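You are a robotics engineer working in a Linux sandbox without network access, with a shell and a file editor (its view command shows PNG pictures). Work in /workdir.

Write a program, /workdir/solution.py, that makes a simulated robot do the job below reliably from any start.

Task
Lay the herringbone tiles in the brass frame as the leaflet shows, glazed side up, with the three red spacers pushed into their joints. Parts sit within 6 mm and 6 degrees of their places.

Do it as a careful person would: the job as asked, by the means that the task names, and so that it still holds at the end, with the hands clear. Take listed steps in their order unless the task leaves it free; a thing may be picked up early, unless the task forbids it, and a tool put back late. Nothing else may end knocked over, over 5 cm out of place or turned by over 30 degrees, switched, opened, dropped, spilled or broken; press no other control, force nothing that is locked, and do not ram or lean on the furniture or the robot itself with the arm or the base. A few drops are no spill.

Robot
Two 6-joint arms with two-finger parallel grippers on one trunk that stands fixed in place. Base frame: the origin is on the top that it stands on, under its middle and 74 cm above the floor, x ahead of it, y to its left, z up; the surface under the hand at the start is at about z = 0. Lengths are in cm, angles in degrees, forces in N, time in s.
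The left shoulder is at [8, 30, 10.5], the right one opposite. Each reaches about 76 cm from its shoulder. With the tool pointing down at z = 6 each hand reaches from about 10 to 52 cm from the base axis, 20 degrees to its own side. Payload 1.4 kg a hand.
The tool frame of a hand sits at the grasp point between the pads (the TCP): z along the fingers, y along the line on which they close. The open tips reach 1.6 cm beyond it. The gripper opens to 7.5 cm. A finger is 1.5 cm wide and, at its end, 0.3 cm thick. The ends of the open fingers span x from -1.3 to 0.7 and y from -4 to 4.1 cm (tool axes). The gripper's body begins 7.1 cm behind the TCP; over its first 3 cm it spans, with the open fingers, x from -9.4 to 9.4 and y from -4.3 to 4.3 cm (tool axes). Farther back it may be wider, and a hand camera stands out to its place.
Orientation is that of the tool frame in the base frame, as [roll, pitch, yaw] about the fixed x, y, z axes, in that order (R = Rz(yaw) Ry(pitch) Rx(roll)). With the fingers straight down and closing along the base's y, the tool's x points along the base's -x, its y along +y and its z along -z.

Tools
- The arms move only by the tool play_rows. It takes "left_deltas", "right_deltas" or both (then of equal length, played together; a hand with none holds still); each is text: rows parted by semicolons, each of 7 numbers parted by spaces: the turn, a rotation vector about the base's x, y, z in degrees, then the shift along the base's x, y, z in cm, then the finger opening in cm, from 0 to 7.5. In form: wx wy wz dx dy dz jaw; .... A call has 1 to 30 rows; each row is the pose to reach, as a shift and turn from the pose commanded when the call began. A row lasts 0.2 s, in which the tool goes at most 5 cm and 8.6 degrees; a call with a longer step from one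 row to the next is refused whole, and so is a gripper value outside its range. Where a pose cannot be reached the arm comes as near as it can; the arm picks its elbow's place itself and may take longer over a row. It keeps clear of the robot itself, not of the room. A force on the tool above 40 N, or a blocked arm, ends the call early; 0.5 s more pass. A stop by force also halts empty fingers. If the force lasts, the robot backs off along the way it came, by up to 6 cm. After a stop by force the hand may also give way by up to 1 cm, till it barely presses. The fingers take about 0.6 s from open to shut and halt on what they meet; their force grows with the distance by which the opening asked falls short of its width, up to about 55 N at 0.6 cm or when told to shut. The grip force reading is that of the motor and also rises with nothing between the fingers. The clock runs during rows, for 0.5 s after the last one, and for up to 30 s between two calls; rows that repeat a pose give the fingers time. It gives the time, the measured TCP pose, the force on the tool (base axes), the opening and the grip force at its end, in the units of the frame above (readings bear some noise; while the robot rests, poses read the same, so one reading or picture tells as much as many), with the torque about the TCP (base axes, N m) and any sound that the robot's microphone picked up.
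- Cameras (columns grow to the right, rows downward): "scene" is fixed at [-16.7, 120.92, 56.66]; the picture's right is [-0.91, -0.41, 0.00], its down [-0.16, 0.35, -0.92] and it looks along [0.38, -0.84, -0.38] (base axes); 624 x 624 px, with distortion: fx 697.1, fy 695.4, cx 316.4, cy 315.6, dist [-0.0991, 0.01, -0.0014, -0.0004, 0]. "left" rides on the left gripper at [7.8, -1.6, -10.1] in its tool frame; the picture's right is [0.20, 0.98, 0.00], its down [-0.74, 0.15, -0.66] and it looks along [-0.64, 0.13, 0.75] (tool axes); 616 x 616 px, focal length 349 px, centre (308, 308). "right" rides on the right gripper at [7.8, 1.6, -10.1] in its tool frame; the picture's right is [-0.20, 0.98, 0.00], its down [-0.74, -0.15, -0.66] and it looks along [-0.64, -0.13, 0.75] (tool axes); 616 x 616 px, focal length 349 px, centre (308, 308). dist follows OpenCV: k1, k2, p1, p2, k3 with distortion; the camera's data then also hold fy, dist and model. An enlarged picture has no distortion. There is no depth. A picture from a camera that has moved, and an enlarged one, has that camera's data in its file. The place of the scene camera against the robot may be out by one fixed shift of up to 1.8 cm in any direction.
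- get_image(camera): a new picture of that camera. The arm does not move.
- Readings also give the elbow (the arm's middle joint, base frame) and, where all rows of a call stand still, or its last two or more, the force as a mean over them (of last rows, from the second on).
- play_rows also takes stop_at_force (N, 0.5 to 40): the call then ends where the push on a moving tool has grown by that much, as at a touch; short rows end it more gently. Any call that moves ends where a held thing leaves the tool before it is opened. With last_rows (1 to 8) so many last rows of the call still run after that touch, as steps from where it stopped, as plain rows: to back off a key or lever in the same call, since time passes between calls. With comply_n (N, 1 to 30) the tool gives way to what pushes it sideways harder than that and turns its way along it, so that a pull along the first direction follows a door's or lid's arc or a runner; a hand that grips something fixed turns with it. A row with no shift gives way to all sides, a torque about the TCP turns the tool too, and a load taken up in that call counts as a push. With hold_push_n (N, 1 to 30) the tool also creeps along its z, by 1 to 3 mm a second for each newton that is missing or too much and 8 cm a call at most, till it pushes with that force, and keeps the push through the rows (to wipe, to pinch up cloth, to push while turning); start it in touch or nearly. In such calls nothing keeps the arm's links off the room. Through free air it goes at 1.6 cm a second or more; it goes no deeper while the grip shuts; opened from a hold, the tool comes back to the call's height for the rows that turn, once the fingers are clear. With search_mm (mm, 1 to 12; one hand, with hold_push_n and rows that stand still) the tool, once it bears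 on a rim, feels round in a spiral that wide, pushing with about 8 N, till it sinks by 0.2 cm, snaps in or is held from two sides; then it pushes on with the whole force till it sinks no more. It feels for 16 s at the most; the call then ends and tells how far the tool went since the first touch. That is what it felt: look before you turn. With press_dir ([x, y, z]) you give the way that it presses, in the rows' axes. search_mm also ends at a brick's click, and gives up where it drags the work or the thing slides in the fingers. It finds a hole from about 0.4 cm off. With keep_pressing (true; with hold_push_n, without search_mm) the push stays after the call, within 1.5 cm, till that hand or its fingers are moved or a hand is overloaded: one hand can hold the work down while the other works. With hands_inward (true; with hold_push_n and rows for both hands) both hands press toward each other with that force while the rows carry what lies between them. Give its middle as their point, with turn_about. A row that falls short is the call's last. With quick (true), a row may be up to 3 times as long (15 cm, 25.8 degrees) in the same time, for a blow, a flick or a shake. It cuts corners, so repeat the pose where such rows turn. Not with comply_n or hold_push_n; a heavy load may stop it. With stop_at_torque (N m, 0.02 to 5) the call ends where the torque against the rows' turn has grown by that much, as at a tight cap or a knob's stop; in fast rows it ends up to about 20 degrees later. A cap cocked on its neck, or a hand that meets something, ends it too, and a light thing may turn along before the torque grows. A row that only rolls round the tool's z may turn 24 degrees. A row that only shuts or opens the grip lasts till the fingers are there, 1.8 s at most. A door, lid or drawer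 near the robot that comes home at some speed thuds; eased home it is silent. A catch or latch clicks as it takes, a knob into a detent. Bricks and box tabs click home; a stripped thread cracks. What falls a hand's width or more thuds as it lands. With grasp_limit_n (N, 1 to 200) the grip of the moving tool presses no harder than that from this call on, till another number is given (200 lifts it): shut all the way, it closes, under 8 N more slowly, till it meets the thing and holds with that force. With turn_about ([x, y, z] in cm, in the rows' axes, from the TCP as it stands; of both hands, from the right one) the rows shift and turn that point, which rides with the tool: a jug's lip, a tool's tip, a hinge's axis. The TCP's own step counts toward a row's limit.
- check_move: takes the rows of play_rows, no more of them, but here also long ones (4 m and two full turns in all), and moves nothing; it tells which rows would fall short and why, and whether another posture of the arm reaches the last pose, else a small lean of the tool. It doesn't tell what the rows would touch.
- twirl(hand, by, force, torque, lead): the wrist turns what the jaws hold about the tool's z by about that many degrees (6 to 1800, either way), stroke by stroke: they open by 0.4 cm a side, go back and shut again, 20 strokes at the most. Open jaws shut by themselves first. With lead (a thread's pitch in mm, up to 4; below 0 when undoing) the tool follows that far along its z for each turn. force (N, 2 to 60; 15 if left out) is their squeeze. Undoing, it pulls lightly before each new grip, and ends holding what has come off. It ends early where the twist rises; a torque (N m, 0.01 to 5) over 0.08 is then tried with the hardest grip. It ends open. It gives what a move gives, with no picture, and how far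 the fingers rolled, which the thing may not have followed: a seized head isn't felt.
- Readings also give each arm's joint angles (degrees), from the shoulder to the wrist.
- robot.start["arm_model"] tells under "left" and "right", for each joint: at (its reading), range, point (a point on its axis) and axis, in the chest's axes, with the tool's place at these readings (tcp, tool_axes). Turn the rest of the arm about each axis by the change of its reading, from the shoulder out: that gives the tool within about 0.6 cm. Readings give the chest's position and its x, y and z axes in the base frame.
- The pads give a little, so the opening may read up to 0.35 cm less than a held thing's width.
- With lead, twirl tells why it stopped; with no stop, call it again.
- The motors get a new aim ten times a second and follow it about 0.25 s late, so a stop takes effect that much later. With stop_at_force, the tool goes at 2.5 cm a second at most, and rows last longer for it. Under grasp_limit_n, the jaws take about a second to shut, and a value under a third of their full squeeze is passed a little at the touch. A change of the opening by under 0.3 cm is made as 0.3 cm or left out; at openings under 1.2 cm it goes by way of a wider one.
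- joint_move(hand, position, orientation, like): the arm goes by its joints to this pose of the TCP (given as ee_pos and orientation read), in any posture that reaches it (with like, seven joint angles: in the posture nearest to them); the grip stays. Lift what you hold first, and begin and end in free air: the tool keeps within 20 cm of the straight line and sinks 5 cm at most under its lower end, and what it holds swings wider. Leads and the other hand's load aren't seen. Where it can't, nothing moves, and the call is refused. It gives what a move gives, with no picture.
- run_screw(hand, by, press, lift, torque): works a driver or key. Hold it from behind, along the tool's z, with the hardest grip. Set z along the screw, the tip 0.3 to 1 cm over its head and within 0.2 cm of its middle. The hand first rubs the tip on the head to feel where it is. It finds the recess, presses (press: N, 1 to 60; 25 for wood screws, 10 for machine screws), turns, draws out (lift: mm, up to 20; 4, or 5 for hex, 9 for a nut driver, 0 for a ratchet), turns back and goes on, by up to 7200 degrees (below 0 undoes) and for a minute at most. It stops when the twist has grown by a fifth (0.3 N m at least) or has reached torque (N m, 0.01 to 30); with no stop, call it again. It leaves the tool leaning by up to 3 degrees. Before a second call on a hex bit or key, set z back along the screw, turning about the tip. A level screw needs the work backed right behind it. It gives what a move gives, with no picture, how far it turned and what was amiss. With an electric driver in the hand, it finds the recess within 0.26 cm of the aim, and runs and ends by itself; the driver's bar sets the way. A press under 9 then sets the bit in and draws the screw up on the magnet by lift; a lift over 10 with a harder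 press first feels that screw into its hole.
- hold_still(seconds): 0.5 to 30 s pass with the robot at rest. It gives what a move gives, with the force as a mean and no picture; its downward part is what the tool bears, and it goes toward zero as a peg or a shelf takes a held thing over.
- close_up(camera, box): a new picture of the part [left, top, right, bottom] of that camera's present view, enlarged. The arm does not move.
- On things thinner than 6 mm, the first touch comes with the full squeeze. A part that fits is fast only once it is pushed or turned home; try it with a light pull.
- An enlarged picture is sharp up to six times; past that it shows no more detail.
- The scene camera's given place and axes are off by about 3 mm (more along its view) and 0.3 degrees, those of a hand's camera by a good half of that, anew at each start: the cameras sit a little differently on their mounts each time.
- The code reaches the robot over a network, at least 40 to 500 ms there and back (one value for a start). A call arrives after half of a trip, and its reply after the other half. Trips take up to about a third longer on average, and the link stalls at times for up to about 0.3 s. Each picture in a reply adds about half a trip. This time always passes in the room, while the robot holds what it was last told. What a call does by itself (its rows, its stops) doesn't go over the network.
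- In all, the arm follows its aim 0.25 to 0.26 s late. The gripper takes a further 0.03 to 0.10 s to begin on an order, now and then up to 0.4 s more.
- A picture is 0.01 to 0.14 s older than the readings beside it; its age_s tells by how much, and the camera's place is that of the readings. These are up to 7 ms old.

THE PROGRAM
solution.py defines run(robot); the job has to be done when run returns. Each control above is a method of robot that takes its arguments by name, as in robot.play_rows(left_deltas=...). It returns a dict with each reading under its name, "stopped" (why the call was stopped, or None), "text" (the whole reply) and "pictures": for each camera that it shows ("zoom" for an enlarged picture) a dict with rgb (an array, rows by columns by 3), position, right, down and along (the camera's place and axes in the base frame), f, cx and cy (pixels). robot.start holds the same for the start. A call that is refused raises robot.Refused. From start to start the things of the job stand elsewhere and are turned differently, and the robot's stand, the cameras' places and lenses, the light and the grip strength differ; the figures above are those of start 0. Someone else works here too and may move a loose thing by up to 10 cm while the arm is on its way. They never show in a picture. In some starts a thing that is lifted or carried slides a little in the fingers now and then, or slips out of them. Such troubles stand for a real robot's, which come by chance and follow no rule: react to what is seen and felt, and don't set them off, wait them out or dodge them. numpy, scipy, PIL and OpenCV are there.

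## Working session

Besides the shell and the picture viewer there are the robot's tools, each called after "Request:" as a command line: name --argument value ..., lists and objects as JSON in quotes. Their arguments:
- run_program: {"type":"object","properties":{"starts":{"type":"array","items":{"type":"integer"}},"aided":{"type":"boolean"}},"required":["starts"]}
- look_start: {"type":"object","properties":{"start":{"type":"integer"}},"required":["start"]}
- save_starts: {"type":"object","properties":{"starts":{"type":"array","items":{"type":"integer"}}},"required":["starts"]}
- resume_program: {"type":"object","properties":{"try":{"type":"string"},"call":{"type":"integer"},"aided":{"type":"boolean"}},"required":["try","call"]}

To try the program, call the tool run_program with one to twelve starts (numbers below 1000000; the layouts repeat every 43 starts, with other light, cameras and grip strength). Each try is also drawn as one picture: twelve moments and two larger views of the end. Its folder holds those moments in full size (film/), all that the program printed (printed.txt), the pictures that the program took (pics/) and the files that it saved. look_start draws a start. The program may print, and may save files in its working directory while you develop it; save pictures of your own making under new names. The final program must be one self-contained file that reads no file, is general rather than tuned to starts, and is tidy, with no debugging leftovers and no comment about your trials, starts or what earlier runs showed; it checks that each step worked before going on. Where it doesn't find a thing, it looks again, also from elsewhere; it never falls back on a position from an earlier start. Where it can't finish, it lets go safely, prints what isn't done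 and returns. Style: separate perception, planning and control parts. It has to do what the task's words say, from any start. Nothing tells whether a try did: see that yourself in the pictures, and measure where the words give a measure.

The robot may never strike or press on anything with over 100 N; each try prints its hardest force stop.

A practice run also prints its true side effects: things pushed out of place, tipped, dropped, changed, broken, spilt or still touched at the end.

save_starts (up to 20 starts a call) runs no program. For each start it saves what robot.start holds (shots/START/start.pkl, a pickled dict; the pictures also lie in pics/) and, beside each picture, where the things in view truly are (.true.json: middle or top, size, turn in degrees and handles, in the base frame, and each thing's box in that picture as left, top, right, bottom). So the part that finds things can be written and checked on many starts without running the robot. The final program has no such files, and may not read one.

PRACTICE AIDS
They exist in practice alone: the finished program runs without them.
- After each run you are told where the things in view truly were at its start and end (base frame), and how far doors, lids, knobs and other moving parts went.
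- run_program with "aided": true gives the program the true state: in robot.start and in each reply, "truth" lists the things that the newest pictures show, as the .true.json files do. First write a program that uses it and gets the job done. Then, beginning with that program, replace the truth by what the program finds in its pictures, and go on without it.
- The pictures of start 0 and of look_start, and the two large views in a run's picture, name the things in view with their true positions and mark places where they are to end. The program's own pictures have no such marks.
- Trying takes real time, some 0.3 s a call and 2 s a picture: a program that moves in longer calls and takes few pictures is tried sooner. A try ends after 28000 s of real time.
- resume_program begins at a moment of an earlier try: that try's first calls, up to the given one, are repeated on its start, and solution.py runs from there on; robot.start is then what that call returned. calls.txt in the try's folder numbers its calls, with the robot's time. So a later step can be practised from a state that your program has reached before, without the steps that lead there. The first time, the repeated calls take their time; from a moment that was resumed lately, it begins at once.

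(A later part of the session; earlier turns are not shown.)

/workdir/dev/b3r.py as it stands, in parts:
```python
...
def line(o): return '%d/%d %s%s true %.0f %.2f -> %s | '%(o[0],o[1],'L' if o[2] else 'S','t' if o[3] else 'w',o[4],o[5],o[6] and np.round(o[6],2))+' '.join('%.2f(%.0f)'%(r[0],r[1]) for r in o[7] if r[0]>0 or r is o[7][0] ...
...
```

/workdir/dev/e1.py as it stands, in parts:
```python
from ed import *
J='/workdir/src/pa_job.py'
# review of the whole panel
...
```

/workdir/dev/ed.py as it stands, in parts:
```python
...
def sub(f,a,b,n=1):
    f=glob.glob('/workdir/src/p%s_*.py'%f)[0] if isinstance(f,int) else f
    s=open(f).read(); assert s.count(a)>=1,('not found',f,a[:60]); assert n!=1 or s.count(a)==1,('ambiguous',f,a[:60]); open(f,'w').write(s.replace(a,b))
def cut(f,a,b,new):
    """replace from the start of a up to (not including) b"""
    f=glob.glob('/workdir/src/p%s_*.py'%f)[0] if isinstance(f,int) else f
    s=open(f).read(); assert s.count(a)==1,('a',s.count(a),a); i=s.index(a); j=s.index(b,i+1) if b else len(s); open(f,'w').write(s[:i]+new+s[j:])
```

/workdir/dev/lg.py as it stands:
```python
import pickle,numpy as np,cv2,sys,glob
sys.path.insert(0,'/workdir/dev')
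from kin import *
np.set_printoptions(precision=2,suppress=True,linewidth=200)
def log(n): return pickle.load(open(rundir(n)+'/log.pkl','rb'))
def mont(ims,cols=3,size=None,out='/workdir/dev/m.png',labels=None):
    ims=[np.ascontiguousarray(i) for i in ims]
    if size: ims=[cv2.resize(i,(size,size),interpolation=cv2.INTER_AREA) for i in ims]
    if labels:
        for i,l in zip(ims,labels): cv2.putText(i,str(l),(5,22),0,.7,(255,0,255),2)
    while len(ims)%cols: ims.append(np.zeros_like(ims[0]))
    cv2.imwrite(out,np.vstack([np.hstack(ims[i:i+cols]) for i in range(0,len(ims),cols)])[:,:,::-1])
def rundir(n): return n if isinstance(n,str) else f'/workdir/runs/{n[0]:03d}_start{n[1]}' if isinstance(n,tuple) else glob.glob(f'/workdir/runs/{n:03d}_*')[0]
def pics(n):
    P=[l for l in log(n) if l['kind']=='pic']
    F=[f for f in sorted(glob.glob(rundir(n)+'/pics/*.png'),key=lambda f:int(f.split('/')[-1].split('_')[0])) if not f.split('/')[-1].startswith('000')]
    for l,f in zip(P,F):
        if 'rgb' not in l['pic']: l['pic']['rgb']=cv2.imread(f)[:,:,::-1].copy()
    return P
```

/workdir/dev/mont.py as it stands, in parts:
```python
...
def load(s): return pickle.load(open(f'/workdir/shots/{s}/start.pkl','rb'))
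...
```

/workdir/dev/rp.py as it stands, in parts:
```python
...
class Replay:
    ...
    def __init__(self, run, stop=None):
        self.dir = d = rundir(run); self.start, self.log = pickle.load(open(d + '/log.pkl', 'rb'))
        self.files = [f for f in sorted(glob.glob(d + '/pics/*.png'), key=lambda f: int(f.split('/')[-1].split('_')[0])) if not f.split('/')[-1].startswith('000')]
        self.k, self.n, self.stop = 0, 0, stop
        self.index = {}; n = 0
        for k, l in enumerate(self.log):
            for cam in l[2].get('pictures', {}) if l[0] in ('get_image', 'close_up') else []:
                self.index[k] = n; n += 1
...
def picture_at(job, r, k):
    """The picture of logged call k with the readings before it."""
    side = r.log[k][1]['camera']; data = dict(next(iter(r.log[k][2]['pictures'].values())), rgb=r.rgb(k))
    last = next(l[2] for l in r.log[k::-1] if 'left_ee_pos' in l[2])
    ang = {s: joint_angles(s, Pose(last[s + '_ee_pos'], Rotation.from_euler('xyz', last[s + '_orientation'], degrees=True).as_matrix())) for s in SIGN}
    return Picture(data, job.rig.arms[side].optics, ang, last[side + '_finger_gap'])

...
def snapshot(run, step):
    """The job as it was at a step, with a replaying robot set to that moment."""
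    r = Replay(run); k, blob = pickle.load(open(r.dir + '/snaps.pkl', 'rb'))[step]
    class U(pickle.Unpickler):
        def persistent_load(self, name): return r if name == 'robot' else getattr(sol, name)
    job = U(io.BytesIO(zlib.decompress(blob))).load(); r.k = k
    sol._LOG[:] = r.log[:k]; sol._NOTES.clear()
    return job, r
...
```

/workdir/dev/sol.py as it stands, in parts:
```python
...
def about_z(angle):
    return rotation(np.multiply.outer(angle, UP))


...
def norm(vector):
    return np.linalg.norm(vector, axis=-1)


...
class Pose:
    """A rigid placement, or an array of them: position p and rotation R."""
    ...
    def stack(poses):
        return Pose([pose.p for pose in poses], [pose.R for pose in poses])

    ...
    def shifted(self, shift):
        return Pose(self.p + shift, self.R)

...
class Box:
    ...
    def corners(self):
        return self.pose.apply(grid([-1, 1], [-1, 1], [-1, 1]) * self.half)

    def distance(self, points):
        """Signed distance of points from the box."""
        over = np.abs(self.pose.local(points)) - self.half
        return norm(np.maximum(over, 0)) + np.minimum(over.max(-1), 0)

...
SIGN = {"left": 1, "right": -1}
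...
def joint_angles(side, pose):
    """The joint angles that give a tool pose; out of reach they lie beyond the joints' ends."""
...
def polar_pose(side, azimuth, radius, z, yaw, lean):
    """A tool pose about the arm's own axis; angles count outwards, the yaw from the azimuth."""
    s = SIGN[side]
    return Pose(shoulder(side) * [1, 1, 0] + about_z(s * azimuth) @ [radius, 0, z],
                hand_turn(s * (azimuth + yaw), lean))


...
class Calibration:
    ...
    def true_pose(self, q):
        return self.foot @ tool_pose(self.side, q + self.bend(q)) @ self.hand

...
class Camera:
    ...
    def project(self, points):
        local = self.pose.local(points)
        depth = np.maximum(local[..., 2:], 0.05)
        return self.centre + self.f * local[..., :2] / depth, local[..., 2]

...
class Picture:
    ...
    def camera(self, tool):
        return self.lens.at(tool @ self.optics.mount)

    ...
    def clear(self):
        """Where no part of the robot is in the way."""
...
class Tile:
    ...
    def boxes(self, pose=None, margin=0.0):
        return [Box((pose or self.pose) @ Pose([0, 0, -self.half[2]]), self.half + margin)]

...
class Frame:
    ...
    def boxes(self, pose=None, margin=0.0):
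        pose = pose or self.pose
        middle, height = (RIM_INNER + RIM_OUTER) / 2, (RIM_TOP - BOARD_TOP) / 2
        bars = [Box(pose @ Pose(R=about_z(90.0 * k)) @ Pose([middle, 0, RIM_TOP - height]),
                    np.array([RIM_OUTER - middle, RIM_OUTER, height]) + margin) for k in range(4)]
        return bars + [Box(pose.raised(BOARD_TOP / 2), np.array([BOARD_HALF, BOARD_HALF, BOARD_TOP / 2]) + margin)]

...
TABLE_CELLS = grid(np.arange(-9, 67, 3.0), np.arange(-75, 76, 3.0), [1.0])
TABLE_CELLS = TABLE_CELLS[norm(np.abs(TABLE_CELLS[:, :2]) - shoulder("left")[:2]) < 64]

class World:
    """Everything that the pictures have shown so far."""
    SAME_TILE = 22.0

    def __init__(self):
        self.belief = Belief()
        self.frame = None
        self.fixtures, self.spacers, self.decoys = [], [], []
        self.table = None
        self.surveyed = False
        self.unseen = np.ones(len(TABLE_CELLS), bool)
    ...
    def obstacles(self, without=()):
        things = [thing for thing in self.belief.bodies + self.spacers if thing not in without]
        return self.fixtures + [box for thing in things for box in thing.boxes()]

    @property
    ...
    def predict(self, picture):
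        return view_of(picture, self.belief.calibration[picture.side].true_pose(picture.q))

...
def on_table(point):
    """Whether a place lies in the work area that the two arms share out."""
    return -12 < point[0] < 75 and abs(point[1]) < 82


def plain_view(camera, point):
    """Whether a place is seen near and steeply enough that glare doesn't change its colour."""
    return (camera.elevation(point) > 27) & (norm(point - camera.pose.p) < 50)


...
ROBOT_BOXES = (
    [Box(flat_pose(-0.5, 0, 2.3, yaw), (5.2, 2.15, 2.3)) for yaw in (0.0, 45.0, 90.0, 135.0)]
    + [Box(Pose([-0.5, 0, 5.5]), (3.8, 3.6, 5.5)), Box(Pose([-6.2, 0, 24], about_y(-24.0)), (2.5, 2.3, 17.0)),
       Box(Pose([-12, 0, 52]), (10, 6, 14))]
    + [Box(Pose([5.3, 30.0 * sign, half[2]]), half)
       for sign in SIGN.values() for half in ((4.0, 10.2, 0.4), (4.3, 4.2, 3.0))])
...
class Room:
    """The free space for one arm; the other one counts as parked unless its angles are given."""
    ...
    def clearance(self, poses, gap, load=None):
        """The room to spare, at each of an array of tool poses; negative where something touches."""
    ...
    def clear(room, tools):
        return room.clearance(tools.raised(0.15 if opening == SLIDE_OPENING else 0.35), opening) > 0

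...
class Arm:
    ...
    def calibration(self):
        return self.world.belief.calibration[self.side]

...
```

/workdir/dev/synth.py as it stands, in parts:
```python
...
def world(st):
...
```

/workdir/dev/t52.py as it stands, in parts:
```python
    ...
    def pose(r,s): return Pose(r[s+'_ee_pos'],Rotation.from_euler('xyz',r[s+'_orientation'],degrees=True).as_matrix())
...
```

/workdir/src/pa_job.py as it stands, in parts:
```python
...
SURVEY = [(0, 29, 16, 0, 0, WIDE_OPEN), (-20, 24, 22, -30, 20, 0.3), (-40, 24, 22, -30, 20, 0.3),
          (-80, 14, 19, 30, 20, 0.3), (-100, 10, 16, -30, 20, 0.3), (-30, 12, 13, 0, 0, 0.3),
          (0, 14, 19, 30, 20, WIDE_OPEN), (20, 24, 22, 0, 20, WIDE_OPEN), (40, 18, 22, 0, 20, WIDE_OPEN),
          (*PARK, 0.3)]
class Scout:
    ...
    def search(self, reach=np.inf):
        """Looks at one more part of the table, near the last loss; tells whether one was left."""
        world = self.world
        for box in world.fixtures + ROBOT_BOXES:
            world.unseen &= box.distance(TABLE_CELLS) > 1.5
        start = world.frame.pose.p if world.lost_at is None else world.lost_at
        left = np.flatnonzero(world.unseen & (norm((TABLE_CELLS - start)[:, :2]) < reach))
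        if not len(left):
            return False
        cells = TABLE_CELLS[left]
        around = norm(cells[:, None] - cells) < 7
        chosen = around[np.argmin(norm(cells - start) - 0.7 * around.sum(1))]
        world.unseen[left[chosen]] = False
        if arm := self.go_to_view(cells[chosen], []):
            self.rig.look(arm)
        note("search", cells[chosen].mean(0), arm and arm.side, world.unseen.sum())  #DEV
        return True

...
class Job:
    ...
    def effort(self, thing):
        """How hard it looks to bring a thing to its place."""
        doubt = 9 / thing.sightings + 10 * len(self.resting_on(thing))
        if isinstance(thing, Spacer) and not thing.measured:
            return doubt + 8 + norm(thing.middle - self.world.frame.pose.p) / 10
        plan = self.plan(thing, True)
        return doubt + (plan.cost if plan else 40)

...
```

View /workdir/dev/m.png

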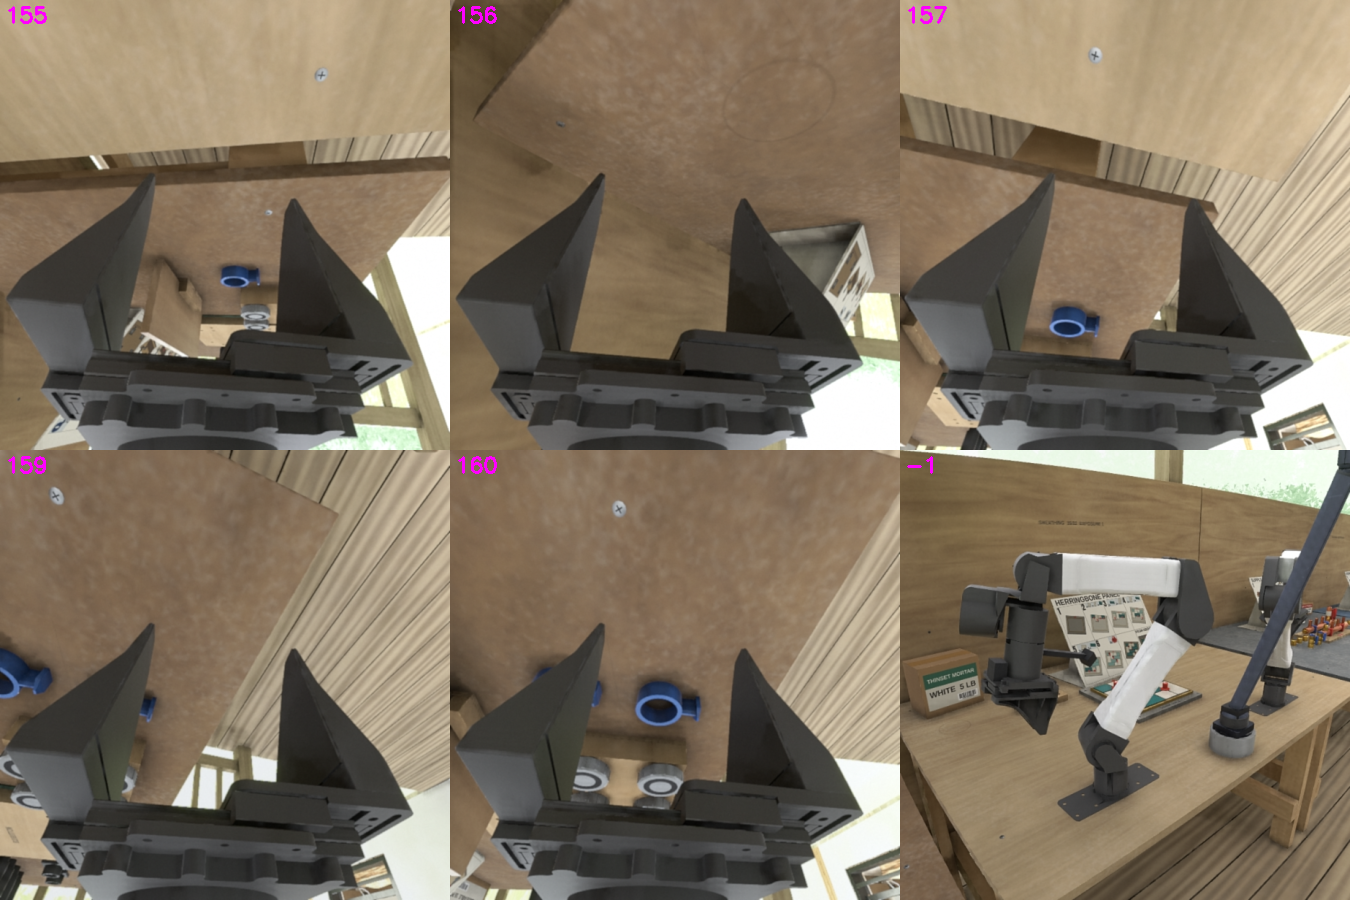

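```bash
cd /workdir; ls shots | wc -l; cd dev; python - <<'E'
import json,glob,numpy as np,pickle
from lg import *
st,L=log('/workdir/runs/024_start28')
for t in st['truth'][:30]: print({k:v for k,v in t.items() if k!='box'})
E
grep -n "self.table\|world.table" ../src/*.py; sed -n '/^def viewpoints/,$p' ../src/p6_clearance.py
```

```text
47
{'name': 'long teal tile', 'centre': [47.3, 37.3, 0.6], 'size': [9.9, 4.8, 1.1], 'yaw': 81.0, 'tilt': 0, 'foot_top_z': [0.0, 1.1]}
{'name': 'long teal tile', 'centre': [61.9, 14.6, 0.6], 'size': [9.9, 4.8, 1.1], 'yaw': -119.0, 'tilt': 0, 'foot_top_z': [0.0, 1.1]}
{'name': 'long teal tile', 'centre': [43.6, 21.2, 0.6], 'size': [9.9, 4.8, 1.1], 'yaw': 80.0, 'tilt': 0, 'foot_top_z': [0.0, 1.1]}
{'name': 'square teal tile', 'centre': [25.1, 47.3, 0.6], 'size': [4.8, 4.8, 1.1], 'yaw': 102.0, 'tilt': 0, 'foot_top_z': [0.0, 1.1]}
{'name': 'square teal tile', 'centre': [65.4, 25.1, 0.6], 'size': [4.8, 4.8, 1.1], 'yaw': 151.0, 'tilt': 0, 'foot_top_z': [0.0, 1.1]}
{'name': 'long white tile', 'centre': [15.9, -22.5, 0.6], 'size': [9.9, 4.8, 1.1], 'yaw': 96.0, 'tilt': 0, 'foot_top_z': [0.0, 1.1]}
{'name': 'long white tile', 'centre': [52.4, -46.0, 0.6], 'size': [9.9, 4.8, 1.1], 'yaw': -117.0, 'tilt': 0, 'foot_top_z': [0.0, 1.1]}
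{'name': 'long white tile', 'centre': [12.4, -42.1, 0.6], 'size': [9.9, 4.8, 1.1], 'yaw': 49.0, 'tilt': 0, 'foot_top_z': [0.0, 1.1]}
{'name': 'square white tile', 'centre': [40.9, -35.2, 0.6], 'size': [4.8, 4.8, 1.1], 'yaw': 13.0, 'tilt': 0, 'foot_top_z': [0.0, 1.1]}
{'name': 'square white tile', 'centre': [15.8, 0.7, 0.6], 'size': [4.8, 4.8, 1.1], 'yaw': -20.0, 'tilt': 0, 'foot_top_z': [0.0, 1.1]}
{'name': 'red tile spacer', 'centre': [49.0, 10.3, 1.4], 'size': [2.8, 2.8, 2.8], 'yaw': -44.0, 'tilt': 2, 'foot_top_z': [0.0, 2.8]}
{'name': 'red tile spacer', 'centre': [27.0, 9.9, 1.2], 'size': [2.8, 2.8, 2.8], 'yaw': 52.0, 'tilt': 30, 'foot_top_z': [-0.7, 3.1]}
{'name': 'red tile spacer', 'centre': [45.0, 24.3, 2.3], 'size': [2.8, 2.8, 2.8], 'yaw': -67.0, 'tilt': 30, 'foot_top_z': [0.4, 4.2]}
{'name': 'leaflet', 'centre': [62.4, -15.4, 13.3], 'size': [42.0, 19.3, 26.5], 'yaw': -83.0, 'tilt': 0, 'foot_top_z': [0.0, 26.5]}
{'name': 'thinset carton', 'centre': [67.0, 41.0, 7.0], 'size': [17.0, 11.0, 14.0], 'yaw': -82.0, 'tilt': 0, 'foot_top_z': [0.0, 14.0]}
../src/p5_world.py:20:        self.table = None
../src/p5_world.py:98:        self.table = cv2.convexHull(corners[:, :2].astype(np.float32))
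../src/p7_transfers.py:134:    inside = np.array([cv2.pointPolygonTest(world.table, (x, y), True) for x, y, _ in spots])
def viewpoints(rooms, points, avoid=(), favourite=None):
    """Arms and tool poses, best first, from which points show; avoid lists camera places tried."""
    middle, options = points.mean(0), []
    for side, room in rooms.items():
        ahead, z, yaw, lean = grid([-22, -14, -8, -3, 1, 4, 7], [6.5, 10, 14], np.arange(-105, 106, 35), [0, 15, 30]).T
        turned = heading(middle - shoulder(side)) + yaw
        places = middle + about_z(turned)[:, :, 0] * ahead[:, None] + UP * (z + 0.1 * lean)[:, None]
        poses = Pose(places, hand_turn(turned, lean))
        camera, shown = open_view(side)
        pixels, depth = camera.project(poses.inverse.apply(points))
        eyes = (poses @ camera.pose).p
        cost = (norm(eyes - middle) / 10 + np.maximum(angle_between(eyes - middle, UP) - 30, 0) / 14 + np.abs(yaw) / 200
                + 4 * (1 - (sample(shown, pixels, 0) * (depth > 3)).mean(1)) + 0.8 * (side != favourite)
                + room.bad_record(poses)
                + sum(3 * np.exp(-(angle_between(eyes - middle, eye - middle) / 25) ** 2) for eye in avoid))
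        options += [(cost[k], side, poses[k], eyes[k]) for k in np.flatnonzero(room.margin(poses) > 5)]
    for _, side, pose, eye in sorted(options, key=lambda option: option[0]):
        room = rooms[side]
        boxes = room.boxes + room.other_arm + arm_boxes(side, room.calibration.angles_for(pose))[:8]
        if room.clearance(Pose.stack([pose]), WIDE_OPEN)[0] > 1.5 and not any(
                box.hides(eye, points).mean() > 0.3 for box in boxes
                if box.corners[:, 2].max() > 4 and box.distance(middle) > 2):
            yield side, pose
```

```bash
cd /workdir/dev; cat > t62.py <<'E'
import json,glob,numpy as np,pickle
from sol import *
np.set_printoptions(precision=1,suppress=True,linewidth=200)
P=[];F=[]
for s in range(43):
    T=None
    fs=glob.glob(f'/workdir/shots/{s}/pics/*.true.json')+glob.glob(f'/workdir/shots/{s}/*.true.json')
    th={}
    for f in fs:
        d=json.load(open(f)); d=d if isinstance(d,list) else d.get('things',d)
        for t in d: th[(t['name'],tuple(t.get('centre',[0])))]=t
    c=[t for t in th.values() if 'carton' in t['name']]
    pts=np.array([t['centre'] for t in th.values() if 'tile' in t['name']])
    P.append(pts)
    if c:
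        c=c[0]; yaw=c['yaw']+90; R=about_z(float(yaw)); o=np.array(c['centre'])*[1,1,0]+R@[-32,-46,0]
        loc=(pts-o)@R; F.append(loc)
        print(s,'yaw',yaw,'frame',o[:2],'y range',pts[:,1].min(),pts[:,1].max(),'x',pts[:,0].min(),pts[:,0].max(),'loc',loc[:,:2].min(0),loc[:,:2].max(0),len(pts))
P=np.vstack(P);F=np.vstack(F);print(P.min(0),P.max(0),F.min(0),F.max(0))
E
python t62.py
```

```text
0 yaw 8.0 frame [36.7  6. ] y range -32.7 53.5 x 19.0 62.9 loc [-16.2 -39. ] [29.  48.3] 13
3 yaw 8.0 frame [ 41.7 -29. ] y range -73.6 18.4 x 13.6 41.7 loc [-31.3 -42.6] [ 4.9 47.6] 13
4 yaw 8.0 frame [36.7 16. ] y range -12.9 66.6 x 4.8 48.0 loc [-32.  -27.5] [17.1 52.8] 13
5 yaw 8.0 frame [41.7  1. ] y range -36.5 47.2 x 11.8 53.1 loc [-25.6 -37.6] [15.1 48.4] 12
6 yaw 8.0 frame [ 41.7 -19. ] y range -47.3 31.0 x 15.0 54.6 loc [-25.4 -26.4] [16.4 51. ] 12
7 yaw 8.0 frame [ 41.7 -29. ] y range -62.0 23.6 x 12.8 66.4 loc [-32.3 -31.2] [28.1 55.1] 13
8 yaw 8.0 frame [41.7 -9. ] y range -42.9 42.4 x 11.8 57.1 loc [-29.1 -32.8] [19.6 52.9] 13
9 yaw 8.0 frame [41.7 11. ] y range -23.5 61.7 x 12.2 62.1 loc [-23.7 -33.7] [24.7 52. ] 12
11 yaw 8.0 frame [41.7 11. ] y range -25.1 65.8 x 13.4 54.7 loc [-31.4 -36.6] [15.4 56. ] 13
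12 yaw 8.0 frame [41.7 -9. ] y range -44.8 41.9 x 15.9 64.6 loc [-26.4 -34. ] [26.8 51.8] 13
13 yaw 8.0 frame [ 41.7 -29. ] y range -71.4 12.6 x 13.2 58.2 loc [-32.4 -40.5] [19.4 41.9] 13
14 yaw 8.0 frame [41.7  1. ] y range -39.7 46.5 x 8.2 59.8 loc [-31.8 -39.3] [21.4 45.4] 13
15 yaw 8.0 frame [26.7 -4. ] y range -42.3 43.8 x -4.5 40.4 loc [-28.7 -37.5] [18.5 48.9] 13
16 yaw 8.0 frame [ 41.7 -19. ] y range -52.2 22.1 x 14.5 60.8 loc [-31.2 -29.1] [23.3 41.6] 12
17 yaw 8.0 frame [ 41.7 -29. ] y range -64.4 18.2 x 8.4 59.0 loc [-33.6 -33.9] [22.2 47.5] 13
18 yaw 8.0 frame [ 41.7 -19. ] y range -60.9 29.2 x 14.3 62.2 loc [-31.  -41.4] [25.  50.9] 12
19 yaw 8.0 frame [41.7  1. ] y range -36.1 44.8 x 6.1 58.8 loc [-33.6 -33.7] [20.6 45.3] 13
20 yaw 8.0 frame [41.7 -9. ] y range -36.0 41.5 x 14.0 52.8 loc [-29.4 -24.3] [18.  48.5] 13
21 yaw 8.0 frame [ 41.7 -19. ] y range -57.1 33.5 x 17.0 58.4 loc [-28.5 -36.2] [20.8 53.6] 13
22 yaw 8.0 frame [ 41.7 -29. ] y range -65.8 21.0 x 9.3 59.6 loc [-34.8 -33.2] [21.4 50.1] 13
23 yaw 8.0 frame [41.7 -9. ] y range -47.8 38.7 x 13.8 57.1 loc [-27.2 -39.9] [19.7 50.2] 13
24 yaw 8.0 frame [ 41.7 -29. ] y range -65.7 19.9 x 4.3 51.2 loc [-41.4 -33.9] [10.3 51.7] 13
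25 yaw 8.0 frame [ 41.7 -19. ] y range -60.7 31.3 x 16.2 58.6 loc [-28.9 -39.7] [20.5 52.6] 13
26 yaw 8.0 frame [41.7  1. ] y range -39.6 51.4 x 13.2 58.3 loc [-29.5 -40.1] [19.8 51.9] 13
27 yaw 8.0 frame [ 41.7 -29. ] y range -65.4 24.9 x 10.3 53.6 loc [-35.4 -35.1] [17.9 54.7] 13
28 yaw 8.0 frame [41.7 -9. ] y range -46.0 47.3 x 12.4 65.4 loc [-33.6 -38.1] [28.2 58.1] 13
29 yaw 8.0 frame [41.7  1. ] y range -36.3 46.4 x 16.3 54.8 loc [-23.5 -35.5] [16.3 47.5] 13
30 yaw 8.0 frame [41.7 -9. ] y range -48.9 39.3 x 8.7 54.0 loc [-32.9 -39.8] [17.5 51. ] 12
31 yaw 8.0 frame [41.7 -9. ] y range -47.9 37.1 x 16.1 65.0 loc [-30.  -38.8] [27.  48.1] 13
32 yaw 8.0 frame [ 41.7 -29. ] y range -68.6 20.8 x 16.0 54.7 loc [-22.4 -36.8] [17.2 50.8] 13
33 yaw 8.0 frame [41.7 -9. ] y range -51.1 39.2 x 12.8 49.9 loc [-34.2 -41.8] [14.2 51.2] 12
34 yaw 8.0 frame [41.7 -9. ] y range -50.2 39.6 x 11.1 42.9 loc [-28.1 -40.6] [ 7.3 48.1] 12
35 yaw 8.0 frame [41.7 -9. ] y range -44.2 38.4 x 11.5 51.5 loc [-30.6 -35.8] [15.6 50. ] 13
37 yaw 8.0 frame [41.7  1. ] y range -32.2 53.3 x 8.3 54.2 loc [-34.2 -32.7] [16.3 52. ] 13
38 yaw 8.0 frame [ 41.7 -29. ] y range -68.8 22.8 x 12.2 49.9 loc [-29.5 -39.4] [15.3 50.2] 12
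40 yaw 8.0 frame [41.7  1. ] y range -38.0 48.7 x 8.0 47.1 loc [-35.5 -38.8] [11.8 47.9] 13
42 yaw 8.0 frame [ 41.7 -29. ] y range -71.9 11.3 x 4.9 63.8 loc [-38.9 -39.2] [24.9 40.3] 13
[ -4.5 -73.6   0.6] [66.4 75.3  2.7] [-41.4 -42.6   0.6] [29.  58.1  2.7]
```

```bash
cd /workdir/dev; sed -i "s/yaw=c\['yaw'\]+90/yaw=0/; s/^        print(s,/        if 0: print(s,/" t62.py; cat >> t62.py <<'E'
print(np.percentile(F[:,0],[0,1,5,95,99,100]),np.percentile(F[:,1],[0,1,5,95,99,100]))
E
python t62.py
cat > t63.py <<'E'
"""top-down mosaic of a run's pictures"""
import sys
from rp import *
run,st=int(sys.argv[1]),int(sys.argv[2])
snaps=pickle.load(open(rundir((run,st))+'/snaps.pkl','rb'))
job,r=snapshot((run,st),len(snaps)-1); w=job.world
X,Y=np.arange(100,-40,-0.25),np.arange(120,-120,-0.25)
G=np.stack(np.meshgrid(X,Y,[0.0],indexing='ij'),-1).reshape(-1,3)
best=np.full(len(G),1e9); out=np.zeros((len(G),3),np.uint8)
ks=[k for k,l in enumerate(r.log) if l[0]=='get_image' and l[1]['camera']!='scene']
sel=ks[:20]+ks[int(sys.argv[3]):int(sys.argv[4])] if sys.argv[3:] else ks[:20]
for k in sel:
    p=picture_at(job,r,k); v=w.predict(p)
    px,d=v.camera.project(G); ok=(d>2)&(px>1).all(1)&(px<614).all(1)
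    ok[ok]&=p.clear[px[ok,1].astype(int),px[ok,0].astype(int)]
    c=norm(G-v.camera.pose.p)/v.camera.pose.p[2]; ok&=c<best
    out[ok]=p.raw[px[ok,1].astype(int),px[ok,0].astype(int),:3]; best[ok]=c[ok]
im=out.reshape(len(X),len(Y),3)[:,:,::-1].copy()
f=w.frame.pose.p; print(f)
for x in range(-40,101,20): cv2.putText(im,str(x),(0,int((100-x)*4)),0,0.4,(255,0,255)); cv2.line(im,(25,int((100-x)*4)),(35,int((100-x)*4)),(255,0,255))
for y in range(-100,101,20): cv2.putText(im,str(y),(int((120-y)*4),12),0,0.4,(255,0,255)); cv2.line(im,(int((120-y)*4),14),(int((120-y)*4),24),(255,0,255))
cv2.imwrite('m.png',im)
E
python t63.py 24 28 95 160
```

```text
[ -4.5 -73.6   0.6] [66.4 75.3  2.7] [-30.7 -48.6   0.6] [32.9 52.3  2.7]
[-30.7 -26.7 -22.   20.6  29.7  32.9] [-48.6 -45.8 -41.8  44.2  48.4  52.3]
[36.19 -4.29 -0.02]
```

View /workdir/dev/m.png

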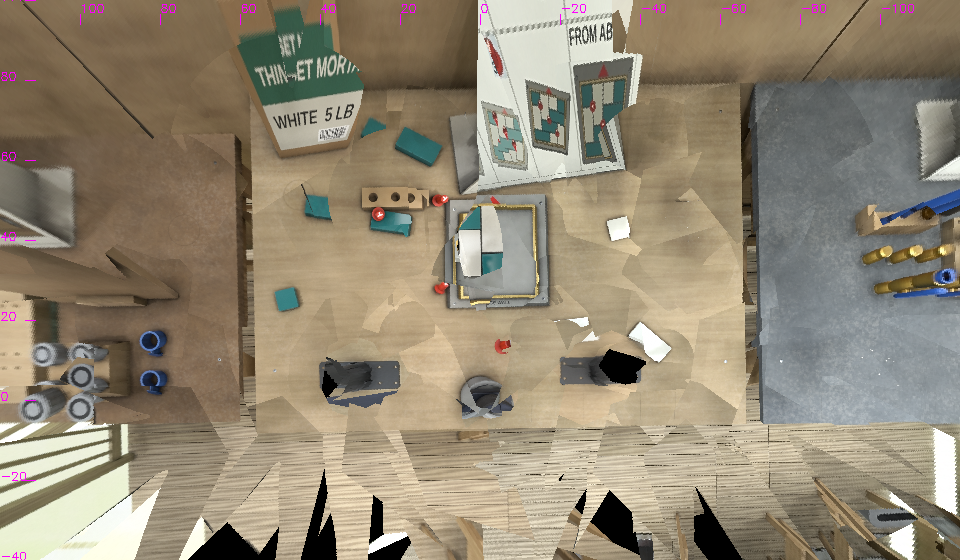

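```bash
cd /workdir/dev; ls ../runs | awk -F_ '$1>=20' | tr '\n' ' '; for rs in "24 42" "24 15" "24 16" "24 14"; do python t63.py $rs; cp m.png mm_${rs// /_}.png; done; python - <<'E'
import cv2,numpy as np
ims=[cv2.resize(cv2.imread(f'mm_24_{s}.png')[:480],None,fx=.8,fy=.8,interpolation=cv2.INTER_AREA) for s in (42,15,16,14)]
cv2.imwrite('m.png',np.vstack([np.hstack(ims[:2]),np.hstack(ims[2:])]))
E
grep -n "^PARK" ../src/*.py
```

```text
020_start10 020_start12 020_start14 020_start15 020_start20 020_start42 021_start15 022_start14 022_start15 022_start16 022_start18 022_start28 022_start42 023_start0 024_start14 024_start15 024_start16 024_start18 024_start28 024_start42 [ 34.91 -24.31  -0.05]
[19.02  0.18 -0.03]
[ 34.24 -15.01  -0.12]
[34.93  5.7  -0.07]
../src/p6_clearance.py:18:PARK = (60, 11, 15, 25, 10)
```

View /workdir/dev/m.png

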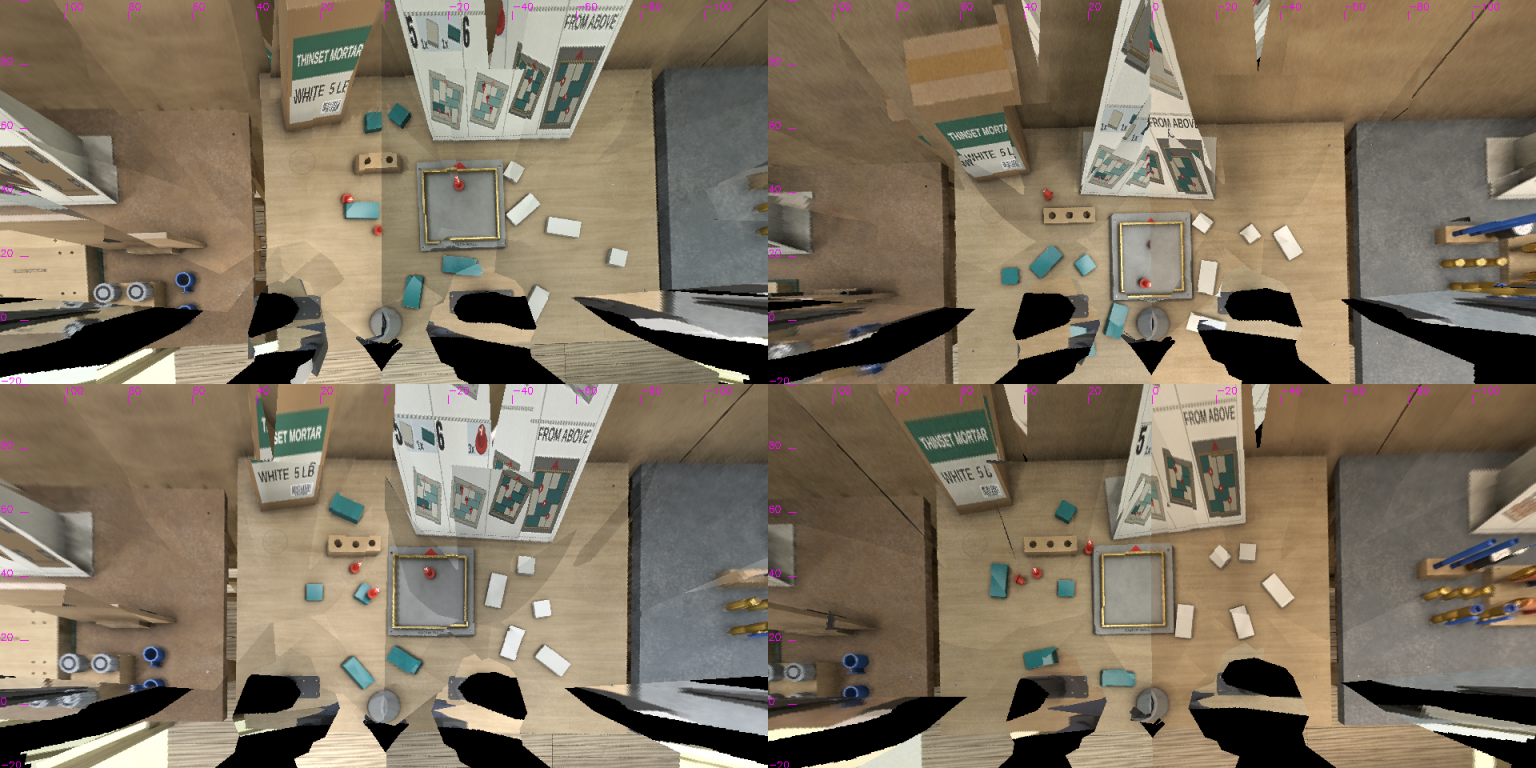

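```bash
cd /workdir/dev; rm mm_*.png; sed -n '1,/^def viewpoints/p' ../src/p6_clearance.py; grep -n "on_table\|world.fixtures\|world.obstacles\|self.obstacles" ../src/*.py | cut -c1-170; sed -n '126,142p' ../src/p7_transfers.py
```

```text
# ======================================================================================
# Planning: keeping clear, ways and viewpoints
# ======================================================================================

# The trunk's round foot, its mount, the mast and the head; then each arm's plate and base.
ROBOT_BOXES = (
    [Box(flat_pose(-0.5, 0, 2.3, yaw), (5.2, 2.15, 2.3)) for yaw in (0.0, 45.0, 90.0, 135.0)]
    + [Box(Pose([-0.5, 0, 5.5]), (3.8, 3.6, 5.5)), Box(Pose([-6.2, 0, 24], about_y(-24.0)), (2.5, 2.3, 17.0)),
       Box(Pose([-12, 0, 52]), (10, 6, 14))]
    + [Box(Pose([5.3, 30.0 * sign, half[2]]), half)
       for sign in SIGN.values() for half in ((4.0, 10.2, 0.4), (4.3, 4.2, 3.0))])
GUARD_RODS = [([(6.4, 22.4, 3.7), (6.4, 37.6, 3.7)], 4.3), ([(6.4, -22.4, 3.7), (6.4, -37.6, 3.7)], 4.3),
              ([(1.3, 0, 0.2), (0.5, 0, 8.3)], 3.8), ([(-3.7, 0, 14.6), (-13.6, 0, 39.8)], 4.1)]
LEAST_JOINT_MARGIN = 2.5
HOVER = 4.5
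# Azimuth, radius, height, yaw and lean of a parked hand.
PARK = (60, 11, 15, 25, 10)


def park_angles(side):
    return joint_angles(side, polar_pose(side, *PARK))


@lru_cache
def gripper_probes(side, gap):
    """Points on the gripper and its camera, in the tool's axes, and the room that each needs."""
    points = []
    for z in (TIP, 1.3, 1.0, 0.6, 0.1, -0.6, -1.4, -2.4, -3.6, -5.0, -6.6):
        low, high, thick = (np.interp(-z, -FINGER[:, 0], FINGER[:, k]) for k in (1, 2, 3))
        sides = [gap / 2 + thick] + [gap / 2] * (z > -1)
        points.append(grid(np.linspace(low, high, 4 if z > -3 else 6), sides + [-y for y in sides], [z]))
    points.append(grid(np.linspace(-9.4, 1.2, 6), np.linspace(-4.3, 4.3, 5), [-7.1, -10.1]))
    points.append(nominal_mount(side).apply(grid([-2.1, 0, 2.1], [-2.1, 0, 2.1], [0, -2.4])))
    points = np.vstack(points)
    return points, np.interp(-points[:, 2], [-1.0, 0, 3, 7], [0.12, 0.15, 0.4, 0.7])


def guard_room(side, q, gap):
    """The room that is left, at joint readings q, till the robot stops its hand short of its own body.

    It goes by a coarse shape: balls on the hand, and rods for the bases, trunk, mast and upper arm.
    """
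    _, upper, *_, tool = arm_frames(side, q)
    balls = np.array([(0.8, gap / 2 + 1.9, 0, 0.2), (0.8, -gap / 2 - 1.9, 0, 0.2), (-3.4, 2.2, -6.7, 5.4),
                      (-3.6, -1.1, -7.4, 5.9), (7.8, -1.8, -13, 2.0), (-4.4, 0, -16.6, 2.7)]) * [1, SIGN[side], 1, 1]
    centres, room = tool.apply(balls[:, :3]), np.inf
    for ends, radius in GUARD_RODS + [(upper.apply([[0.4, 0, 0], [0.4, 0, UPPER_ARM]]), 4.4)]:
        start, end = np.split(np.asarray(ends), 2, axis=-2)
        share = np.clip(((centres - start) * (end - start)).sum(-1) / norm(end - start) ** 2, 0, 1)
        room = np.minimum(room, (norm(centres - start - share[..., None] * (end - start)) - balls[:, 3] - radius).min(-1))
    return room


def arm_boxes(side, q):
    """Boxes for an arm, from its turret to its gripper."""
    return ([Box(Pose(centre), [0.8 * radius] * 3) for centre, radius in zip(*arm_balls(side, q))]
            + [Box(tool_pose(side, q) @ Pose([0.3, 0, -6.0]), (10.5, 5.0, 8.0))])


class Room:
    """The free space for one arm; the other one counts as parked unless its angles are given."""

    def __init__(self, side, world, without=(), other_angles=None):
        self.side, self.calibration = side, world.belief.calibration[side]
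        self.boxes = world.obstacles(without) + ROBOT_BOXES
        self.failures = [pose for name, pose in world.failures if name == side]
        self.wariness = 1.5 + 2 * world.guard_stops
        self.other_arm = arm_boxes(OTHER[side], park_angles(OTHER[side]) if other_angles is None else other_angles)

    def margin(self, poses):
        return joint_margin(self.calibration.angles_for(poses))

    def bad_record(self, poses):
        """A cost for tool poses like those from which a step has failed before."""
        return sum(3.0 * (norm(poses.p - failed.p) < 2) * (np.abs(poses.R - failed.R).max((-1, -2)) < 0.25)
                   for failed in self.failures)

    def clearance(self, poses, gap, load=None):
        """The room to spare, at each of an array of tool poses; negative where something touches."""
        probes, needs = gripper_probes(self.side, gap)
        q = self.calibration.angles_for(poses)
        centres, radii = arm_balls(self.side, q)
        points = np.concatenate([poses.apply(probes), centres[:, 4:]] + ([] if load is None else [poses.apply(load)]), 1)
        needs = np.r_[needs, radii[4:] + 0.5, np.zeros(points.shape[1] - len(needs) - len(radii) + 4)]
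        spare = np.minimum((points[..., 2] - needs).min(1), guard_room(self.side, q, gap) - 0.4)
        low, high = (points - needs[:, None]).min(1), (points + needs[:, None]).max(1)
        for box in self.boxes + self.other_arm:
            corners = box.corners
            near = ((low < corners.max(0) + 3) & (high > corners.min(0) - 3)).all(1)
            if near.any():
                spare[near] = np.minimum(spare[near], (box.distance(points[near]) - needs).min(1))
        return np.minimum(spare, 3.0)

    def column_clearance(self, pose, gap):
        """The room to spare on the way straight down to a pose."""
        return self.clearance(pose.shifted(UP * np.array([[0], [0.7], [1.5], [3], [HOVER]])), gap).min()

    def route(self, start, goal, gap, load=None):
        """Joint readings along a clear way from a posture to a tool pose, or None.

        The way keeps well clear of everything, save near its ends if these are in tight places.
        """
        end = self.calibration.angles_for(goal)
        ends = self.calibration.true_pose(np.array([start, end]))
        tight = self.clearance(ends, gap, load) - 0.15
        if joint_margin(end) < 0.5 or tight[1] < -0.45:
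            return None
        best = (-np.inf, None)
        for stops in self.detours(start, end):
            way = np.vstack([sweep(self.side, a, b) for a, b in zip(stops, stops[1:])])
            poses = self.calibration.true_pose(way)
            spare = self.clearance(poses, gap, load)
            wanted = (tight + 0.15 * norm(poses.p[:, None] - ends.p)).min(1)
            surplus = (spare - np.minimum(wanted, 1.2)).min()
            if surplus >= 0:
                return way
            if surplus > best[0] and (spare > np.minimum(wanted - 0.15, 0)).all():
                best = (surplus, way)
        return best[1]

    def detours(self, start, end):
        def lifted(q, height):
            higher = joint_angles(self.side, tool_pose(self.side, q).raised(height))
            return np.clip(higher, JOINT_LOW + 1, JOINT_HIGH - 1)

        def tucked(q, radius=24):
            return np.r_[q[0], folded(radius, 16, 10), q[5]]

        def folded(radius, height, lean):
            angles = joint_angles(self.side, polar_pose(self.side, 0, radius, height, 0, lean))
            return np.clip(angles, JOINT_LOW + 1, JOINT_HIGH - 1)[1:5]

        yield [start, end]
        for first, last in ((3, 0), (0, 3), (3, 3), (7, 7)):
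            yield [start, lifted(start, first), lifted(end, last), end]
        for height, radius in ((0, 24), (3, 24), (3, 32), (3, 17)):
            up, over = lifted(start, height), lifted(end, height)
            yield [start, up, tucked(start, radius), over, end]
            yield [start, up, tucked(end, radius), over, end]
            yield [start, up, tucked(start, radius), tucked(end, radius), over, end]
        middle = (start + end) / 2
        for radius, height, lean, turn in grid([24, 32, 16, 40], [12, 20], [0, 25], [0, -25, 25]):
            between = np.r_[min(middle[0] + turn, JOINT_HIGH[0]), folded(radius, height, lean), middle[5]]
            yield [start, lifted(start, 2), between, lifted(end, 2), end]


def sweep(side, start, end):
    """Postures between two, in which the tool's height and reach change evenly."""
    first, last = tool_pose(side, start), tool_pose(side, end)
    count = int(max(np.abs(end - start).max() / 3, norm(last.p - first.p) / 1.5)) + 1
    share = np.linspace(0, 1, count + 1)[1:, None]
    plain = start + share * (end - start)
    turret = about_z(-SIGN[side] * np.r_[start[0], plain[:, 0]])
    a, b = (first.p - shoulder(side)) @ turret[0], (last.p - shoulder(side)) @ turret[-1]
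    places = shoulder(side) + (turret[1:] @ (a + share * (b - a))[..., None])[..., 0]
    even = joint_angles(side, Pose(places, tool_pose(side, plain).R))
    return even if joint_margin(even).min() > 0.5 and np.abs(even - plain).max() < 40 else plain


@lru_cache
def open_view(side):
    """A hand's camera in the tool's axes, and where its picture shows past the open fingers."""
    camera, mask = Camera(nominal_mount(side), 35.0, (31, 31)), np.zeros((62, 62), np.uint8)
    for hull in gripper_hulls(WIDE_OPEN):
        fill_hull(mask, camera, hull)
    mask[[0, 1, -2, -1]], mask[:, [0, 1, -2, -1]] = 1, 1
    return camera, (mask == 0).astype(np.uint8)


def viewpoints(rooms, points, avoid=(), favourite=None):
../src/p5_world.py:97:        corners = np.vstack([box.corners for box in self.obstacles(self.spacers)] + [np.zeros((1, 3))])
../src/p5_world.py:222:                if not on_table(tile.pose.p) or (raised and not (self.surveyed and str(tile) in wanted)):
../src/p5_world.py:278:            if not (1.5 < area < 11 and on_table(middle) and camera.elevation(middle) > 13):
../src/p5_world.py:342:def on_table(point):
../src/p6_clearance.py:66:        self.boxes = world.obstacles(without) + ROBOT_BOXES
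../src/p7_transfers.py:133:    room = np.min([box.distance(spots) for box in world.obstacles([thing]) + ROBOT_BOXES], 0)
../src/pa_job.py:91:        for box in world.fixtures + ROBOT_BOXES:
            return Transfer(hold, target, True, cost)
    return None


def free_spots(world, thing):
    """Places on the bare table, and how much room there is around each."""
    spots = grid(np.arange(6, 52, 2.0), np.arange(-60, 61, 2.0), [0.5])
    room = np.min([box.distance(spots) for box in world.obstacles([thing]) + ROBOT_BOXES], 0)
    inside = np.array([cv2.pointPolygonTest(world.table, (x, y), True) for x, y, _ in spots])
    room = np.minimum(room, inside + 3)
    return spots[room > 2.8] * [1, 1, 0], room[room > 2.8]


def footprint_room(room, thing, pose):
    """The distance from a thing at a pose to the nearest other thing, save what it lies on."""
    points = pose.apply(thing.hull)
    bottom = points[..., 2].min() + 0.15
```

```bash
cd /workdir/dev; sed -n '139,150p' ../src/p7_transfers.py; sed -n '/^class Box/,/def hides/p' ../src/p1_geometry.py; grep -n "table" synth.py
```

```text
def footprint_room(room, thing, pose):
    """The distance from a thing at a pose to the nearest other thing, save what it lies on."""
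    points = pose.apply(thing.hull)
    bottom = points[..., 2].min() + 0.15
    return np.min([box.distance(points).min(-1) for box in room.boxes if box.corners[:, 2].max() > bottom], 0)


def resting_choices(thing, hold):
    """The leans of the tool at which a held thing can be set down, with a cost for each.

    A spacer that is let go at under about 50 degrees rights itself; else it has to be laid down.
    It must not be left standing on its knob, which can't be taken then.
class Box:
    def __init__(self, pose, half):
        self.pose, self.half = pose, np.array(half, float)

    @property
    def corners(self):
        return self.pose.apply(grid([-1, 1], [-1, 1], [-1, 1]) * self.half)

    def distance(self, points):
        """Signed distance of points from the box."""
        over = np.abs(self.pose.local(points)) - self.half
        return norm(np.maximum(over, 0)) + np.minimum(over.max(-1), 0)

    def crossing(self, eye, points):
        """The share of the way from the eye to each point at which the box is met, or infinity."""
        start = self.pose.local(eye)
        ray = self.pose.local(points) - start
        ray = np.where(np.abs(ray) < 1e-9, 1e-9, ray)
        a, b = (-self.half - start) / ray, (self.half - start) / ray
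        enter, leave = np.minimum(a, b).max(-1), np.maximum(a, b).min(-1)
        return np.where((enter < leave) & (leave > 0), enter, np.inf)

    def hides(self, eye, points):
24:    corners=np.vstack([b.corners for b in w.obstacles(w.spacers)]+[np.zeros((1,3))]); w.table=cv2.convexHull(corners[:,:2].astype(np.float32))
```

```bash
cd /workdir/dev; cat > e3.py <<'E'
from ed import *
J='/workdir/src/pa_job.py'
sub(5,'''

class World:''','''
# The bench, from the frame's middle; the wall behind it, and other people's work on either side.
BENCH = Box(Pose([-1, 0, 0]), (42, 60, 50))
SURROUNDINGS = [Box(Pose([52, 0, 30]), (10, 100, 30))] + [Box(Pose([0, y, 20]), (60, 10, 20)) for y in (-89, 89)]


class World:''')
sub(5,'''        self.table = None
''','')
sub(5,'''        return self.fixtures + [box for thing in things for box in thing.boxes()]
''','''        around = [Box(box.pose.shifted(self.middle), box.half) for box in SURROUNDINGS]
        return self.fixtures + around + [box for thing in things for box in thing.boxes()]

    @property
    def middle(self):
        return self.frame.pose.p if self.frame else np.array([35.0, 0.0, 0.0])

    @property
    def bench(self):
        return Box(BENCH.pose.shifted(self.middle), BENCH.half)
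''')
sub(5,'''        corners = np.vstack([box.corners for box in self.obstacles(self.spacers)] + [np.zeros((1, 3))])
        self.table = cv2.convexHull(corners[:, :2].astype(np.float32))
''','')
sub(5,"if not on_table(tile.pose.p) or (raised","if self.bench.distance(tile.pose.p) > 0 or (raised")
sub(5,"1.5 < area < 11 and on_table(middle) and","1.5 < area < 11 and self.bench.distance(middle) < 0 and")
cut(5,"def on_table(point):","def plain_view(","")
sub(6,'''        self.boxes = world.obstacles(without) + ROBOT_BOXES
''','''        self.boxes, self.bench = world.obstacles(without) + ROBOT_BOXES, world.bench
''')
sub(7,'''    inside = np.array([cv2.pointPolygonTest(world.table, (x, y), True) for x, y, _ in spots])
    room = np.minimum(room, inside + 3)
''','''    room = np.minimum(room, -world.bench.distance(spots) - 5)
''')
sub(7,'''    """The distance from a thing at a pose to the nearest other thing, save what it lies on."""''','''    """The distance from a thing at a pose to the bench's edge and other things, save what it lies on."""''')
sub(7,'''    return np.min([box.distance(points).min(-1) for box in room.boxes if box.corners[:, 2].max() > bottom], 0)
''','''    distances = [box.distance(points) for box in room.boxes if box.corners[:, 2].max() > bottom]
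    return np.min(distances + [-room.bench.distance(points)], 0).min(-1)
''')
sub(J,'''        for box in world.fixtures + ROBOT_BOXES:
''','''        world.unseen &= world.bench.distance(TABLE_CELLS) < 0
        for box in world.fixtures + ROBOT_BOXES:
''')
sub(J,"start = world.frame.pose.p if world.lost_at","start = world.middle if world.lost_at")
sub(J,"norm(thing.middle - self.world.frame.pose.p) / 10","norm(thing.middle - self.world.middle) / 10")
E
python e3.py; sed -i '24d' synth.py; ./build.sh; cat > t64.py <<'E'
from rp import *
np.set_printoptions(precision=2,suppress=True)
for rs in ((24,42),(24,15)):
    job,r=snapshot(rs,1); w=job.world
    for fy in (None,21.5,-25):
        if fy: w.frame.pose=Pose([w.frame.pose.p[0],fy,0],w.frame.pose.R)
        for side in SIGN:
            room=Room(side,w); room.boxes=w.obstacles()[len(w.fixtures):][:3]
            aside=np.array([8, 0, 1, 12, 0, 0])
            print(rs,fy,side,np.array([room.clearance(Pose.stack([room.calibration.true_pose(joint_angles(side,polar_pose(side,*s[:5])))]),7.5)[0] for s in SURVEY+[SURVEY[-2]+aside,SURVEY[-2]-aside]]))
E
python t64.py
```

```text
(24, 42) None left [3.   3.   3.   3.   2.39 1.3  3.   3.   3.   3.   3.   3.  ]
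(24, 42) None right [3.   3.   3.   3.   2.39 1.3  3.   3.   3.   3.   3.   3.  ]
(24, 42) 21.5 left [3.   3.   3.   3.   2.39 1.3  3.   3.   3.   3.   3.   3.  ]
(24, 42) 21.5 right [3.   3.   3.   3.   2.39 1.3  3.   3.   3.   3.   3.   3.  ]
(24, 42) -25 left [3.   3.   3.   3.   2.39 1.3  3.   3.   3.   3.   2.41 3.  ]
(24, 42) -25 right [3.   3.   3.   3.   2.39 1.3  3.   3.   3.   3.   3.   3.  ]
(24, 15) None left [3.   3.   3.   3.   2.39 1.3  3.   3.   3.   3.   3.   3.  ]
(24, 15) None right [3.   3.   3.   3.   2.39 1.3  3.   3.   3.   3.   3.   3.  ]
(24, 15) 21.5 left [3.   3.   3.   3.   2.39 1.3  3.   3.   3.   3.   3.   3.  ]
(24, 15) 21.5 right [3.   3.   3.   3.   2.39 1.3  3.   3.   3.   3.   3.   3.  ]
(24, 15) -25 left [3.   3.   3.   3.   2.39 1.3  3.   3.   3.   3.   1.67 3.  ]
(24, 15) -25 right [3.   3.   3.   3.   2.39 1.3  3.   3.   3.   3.   3.   3.  ]
```

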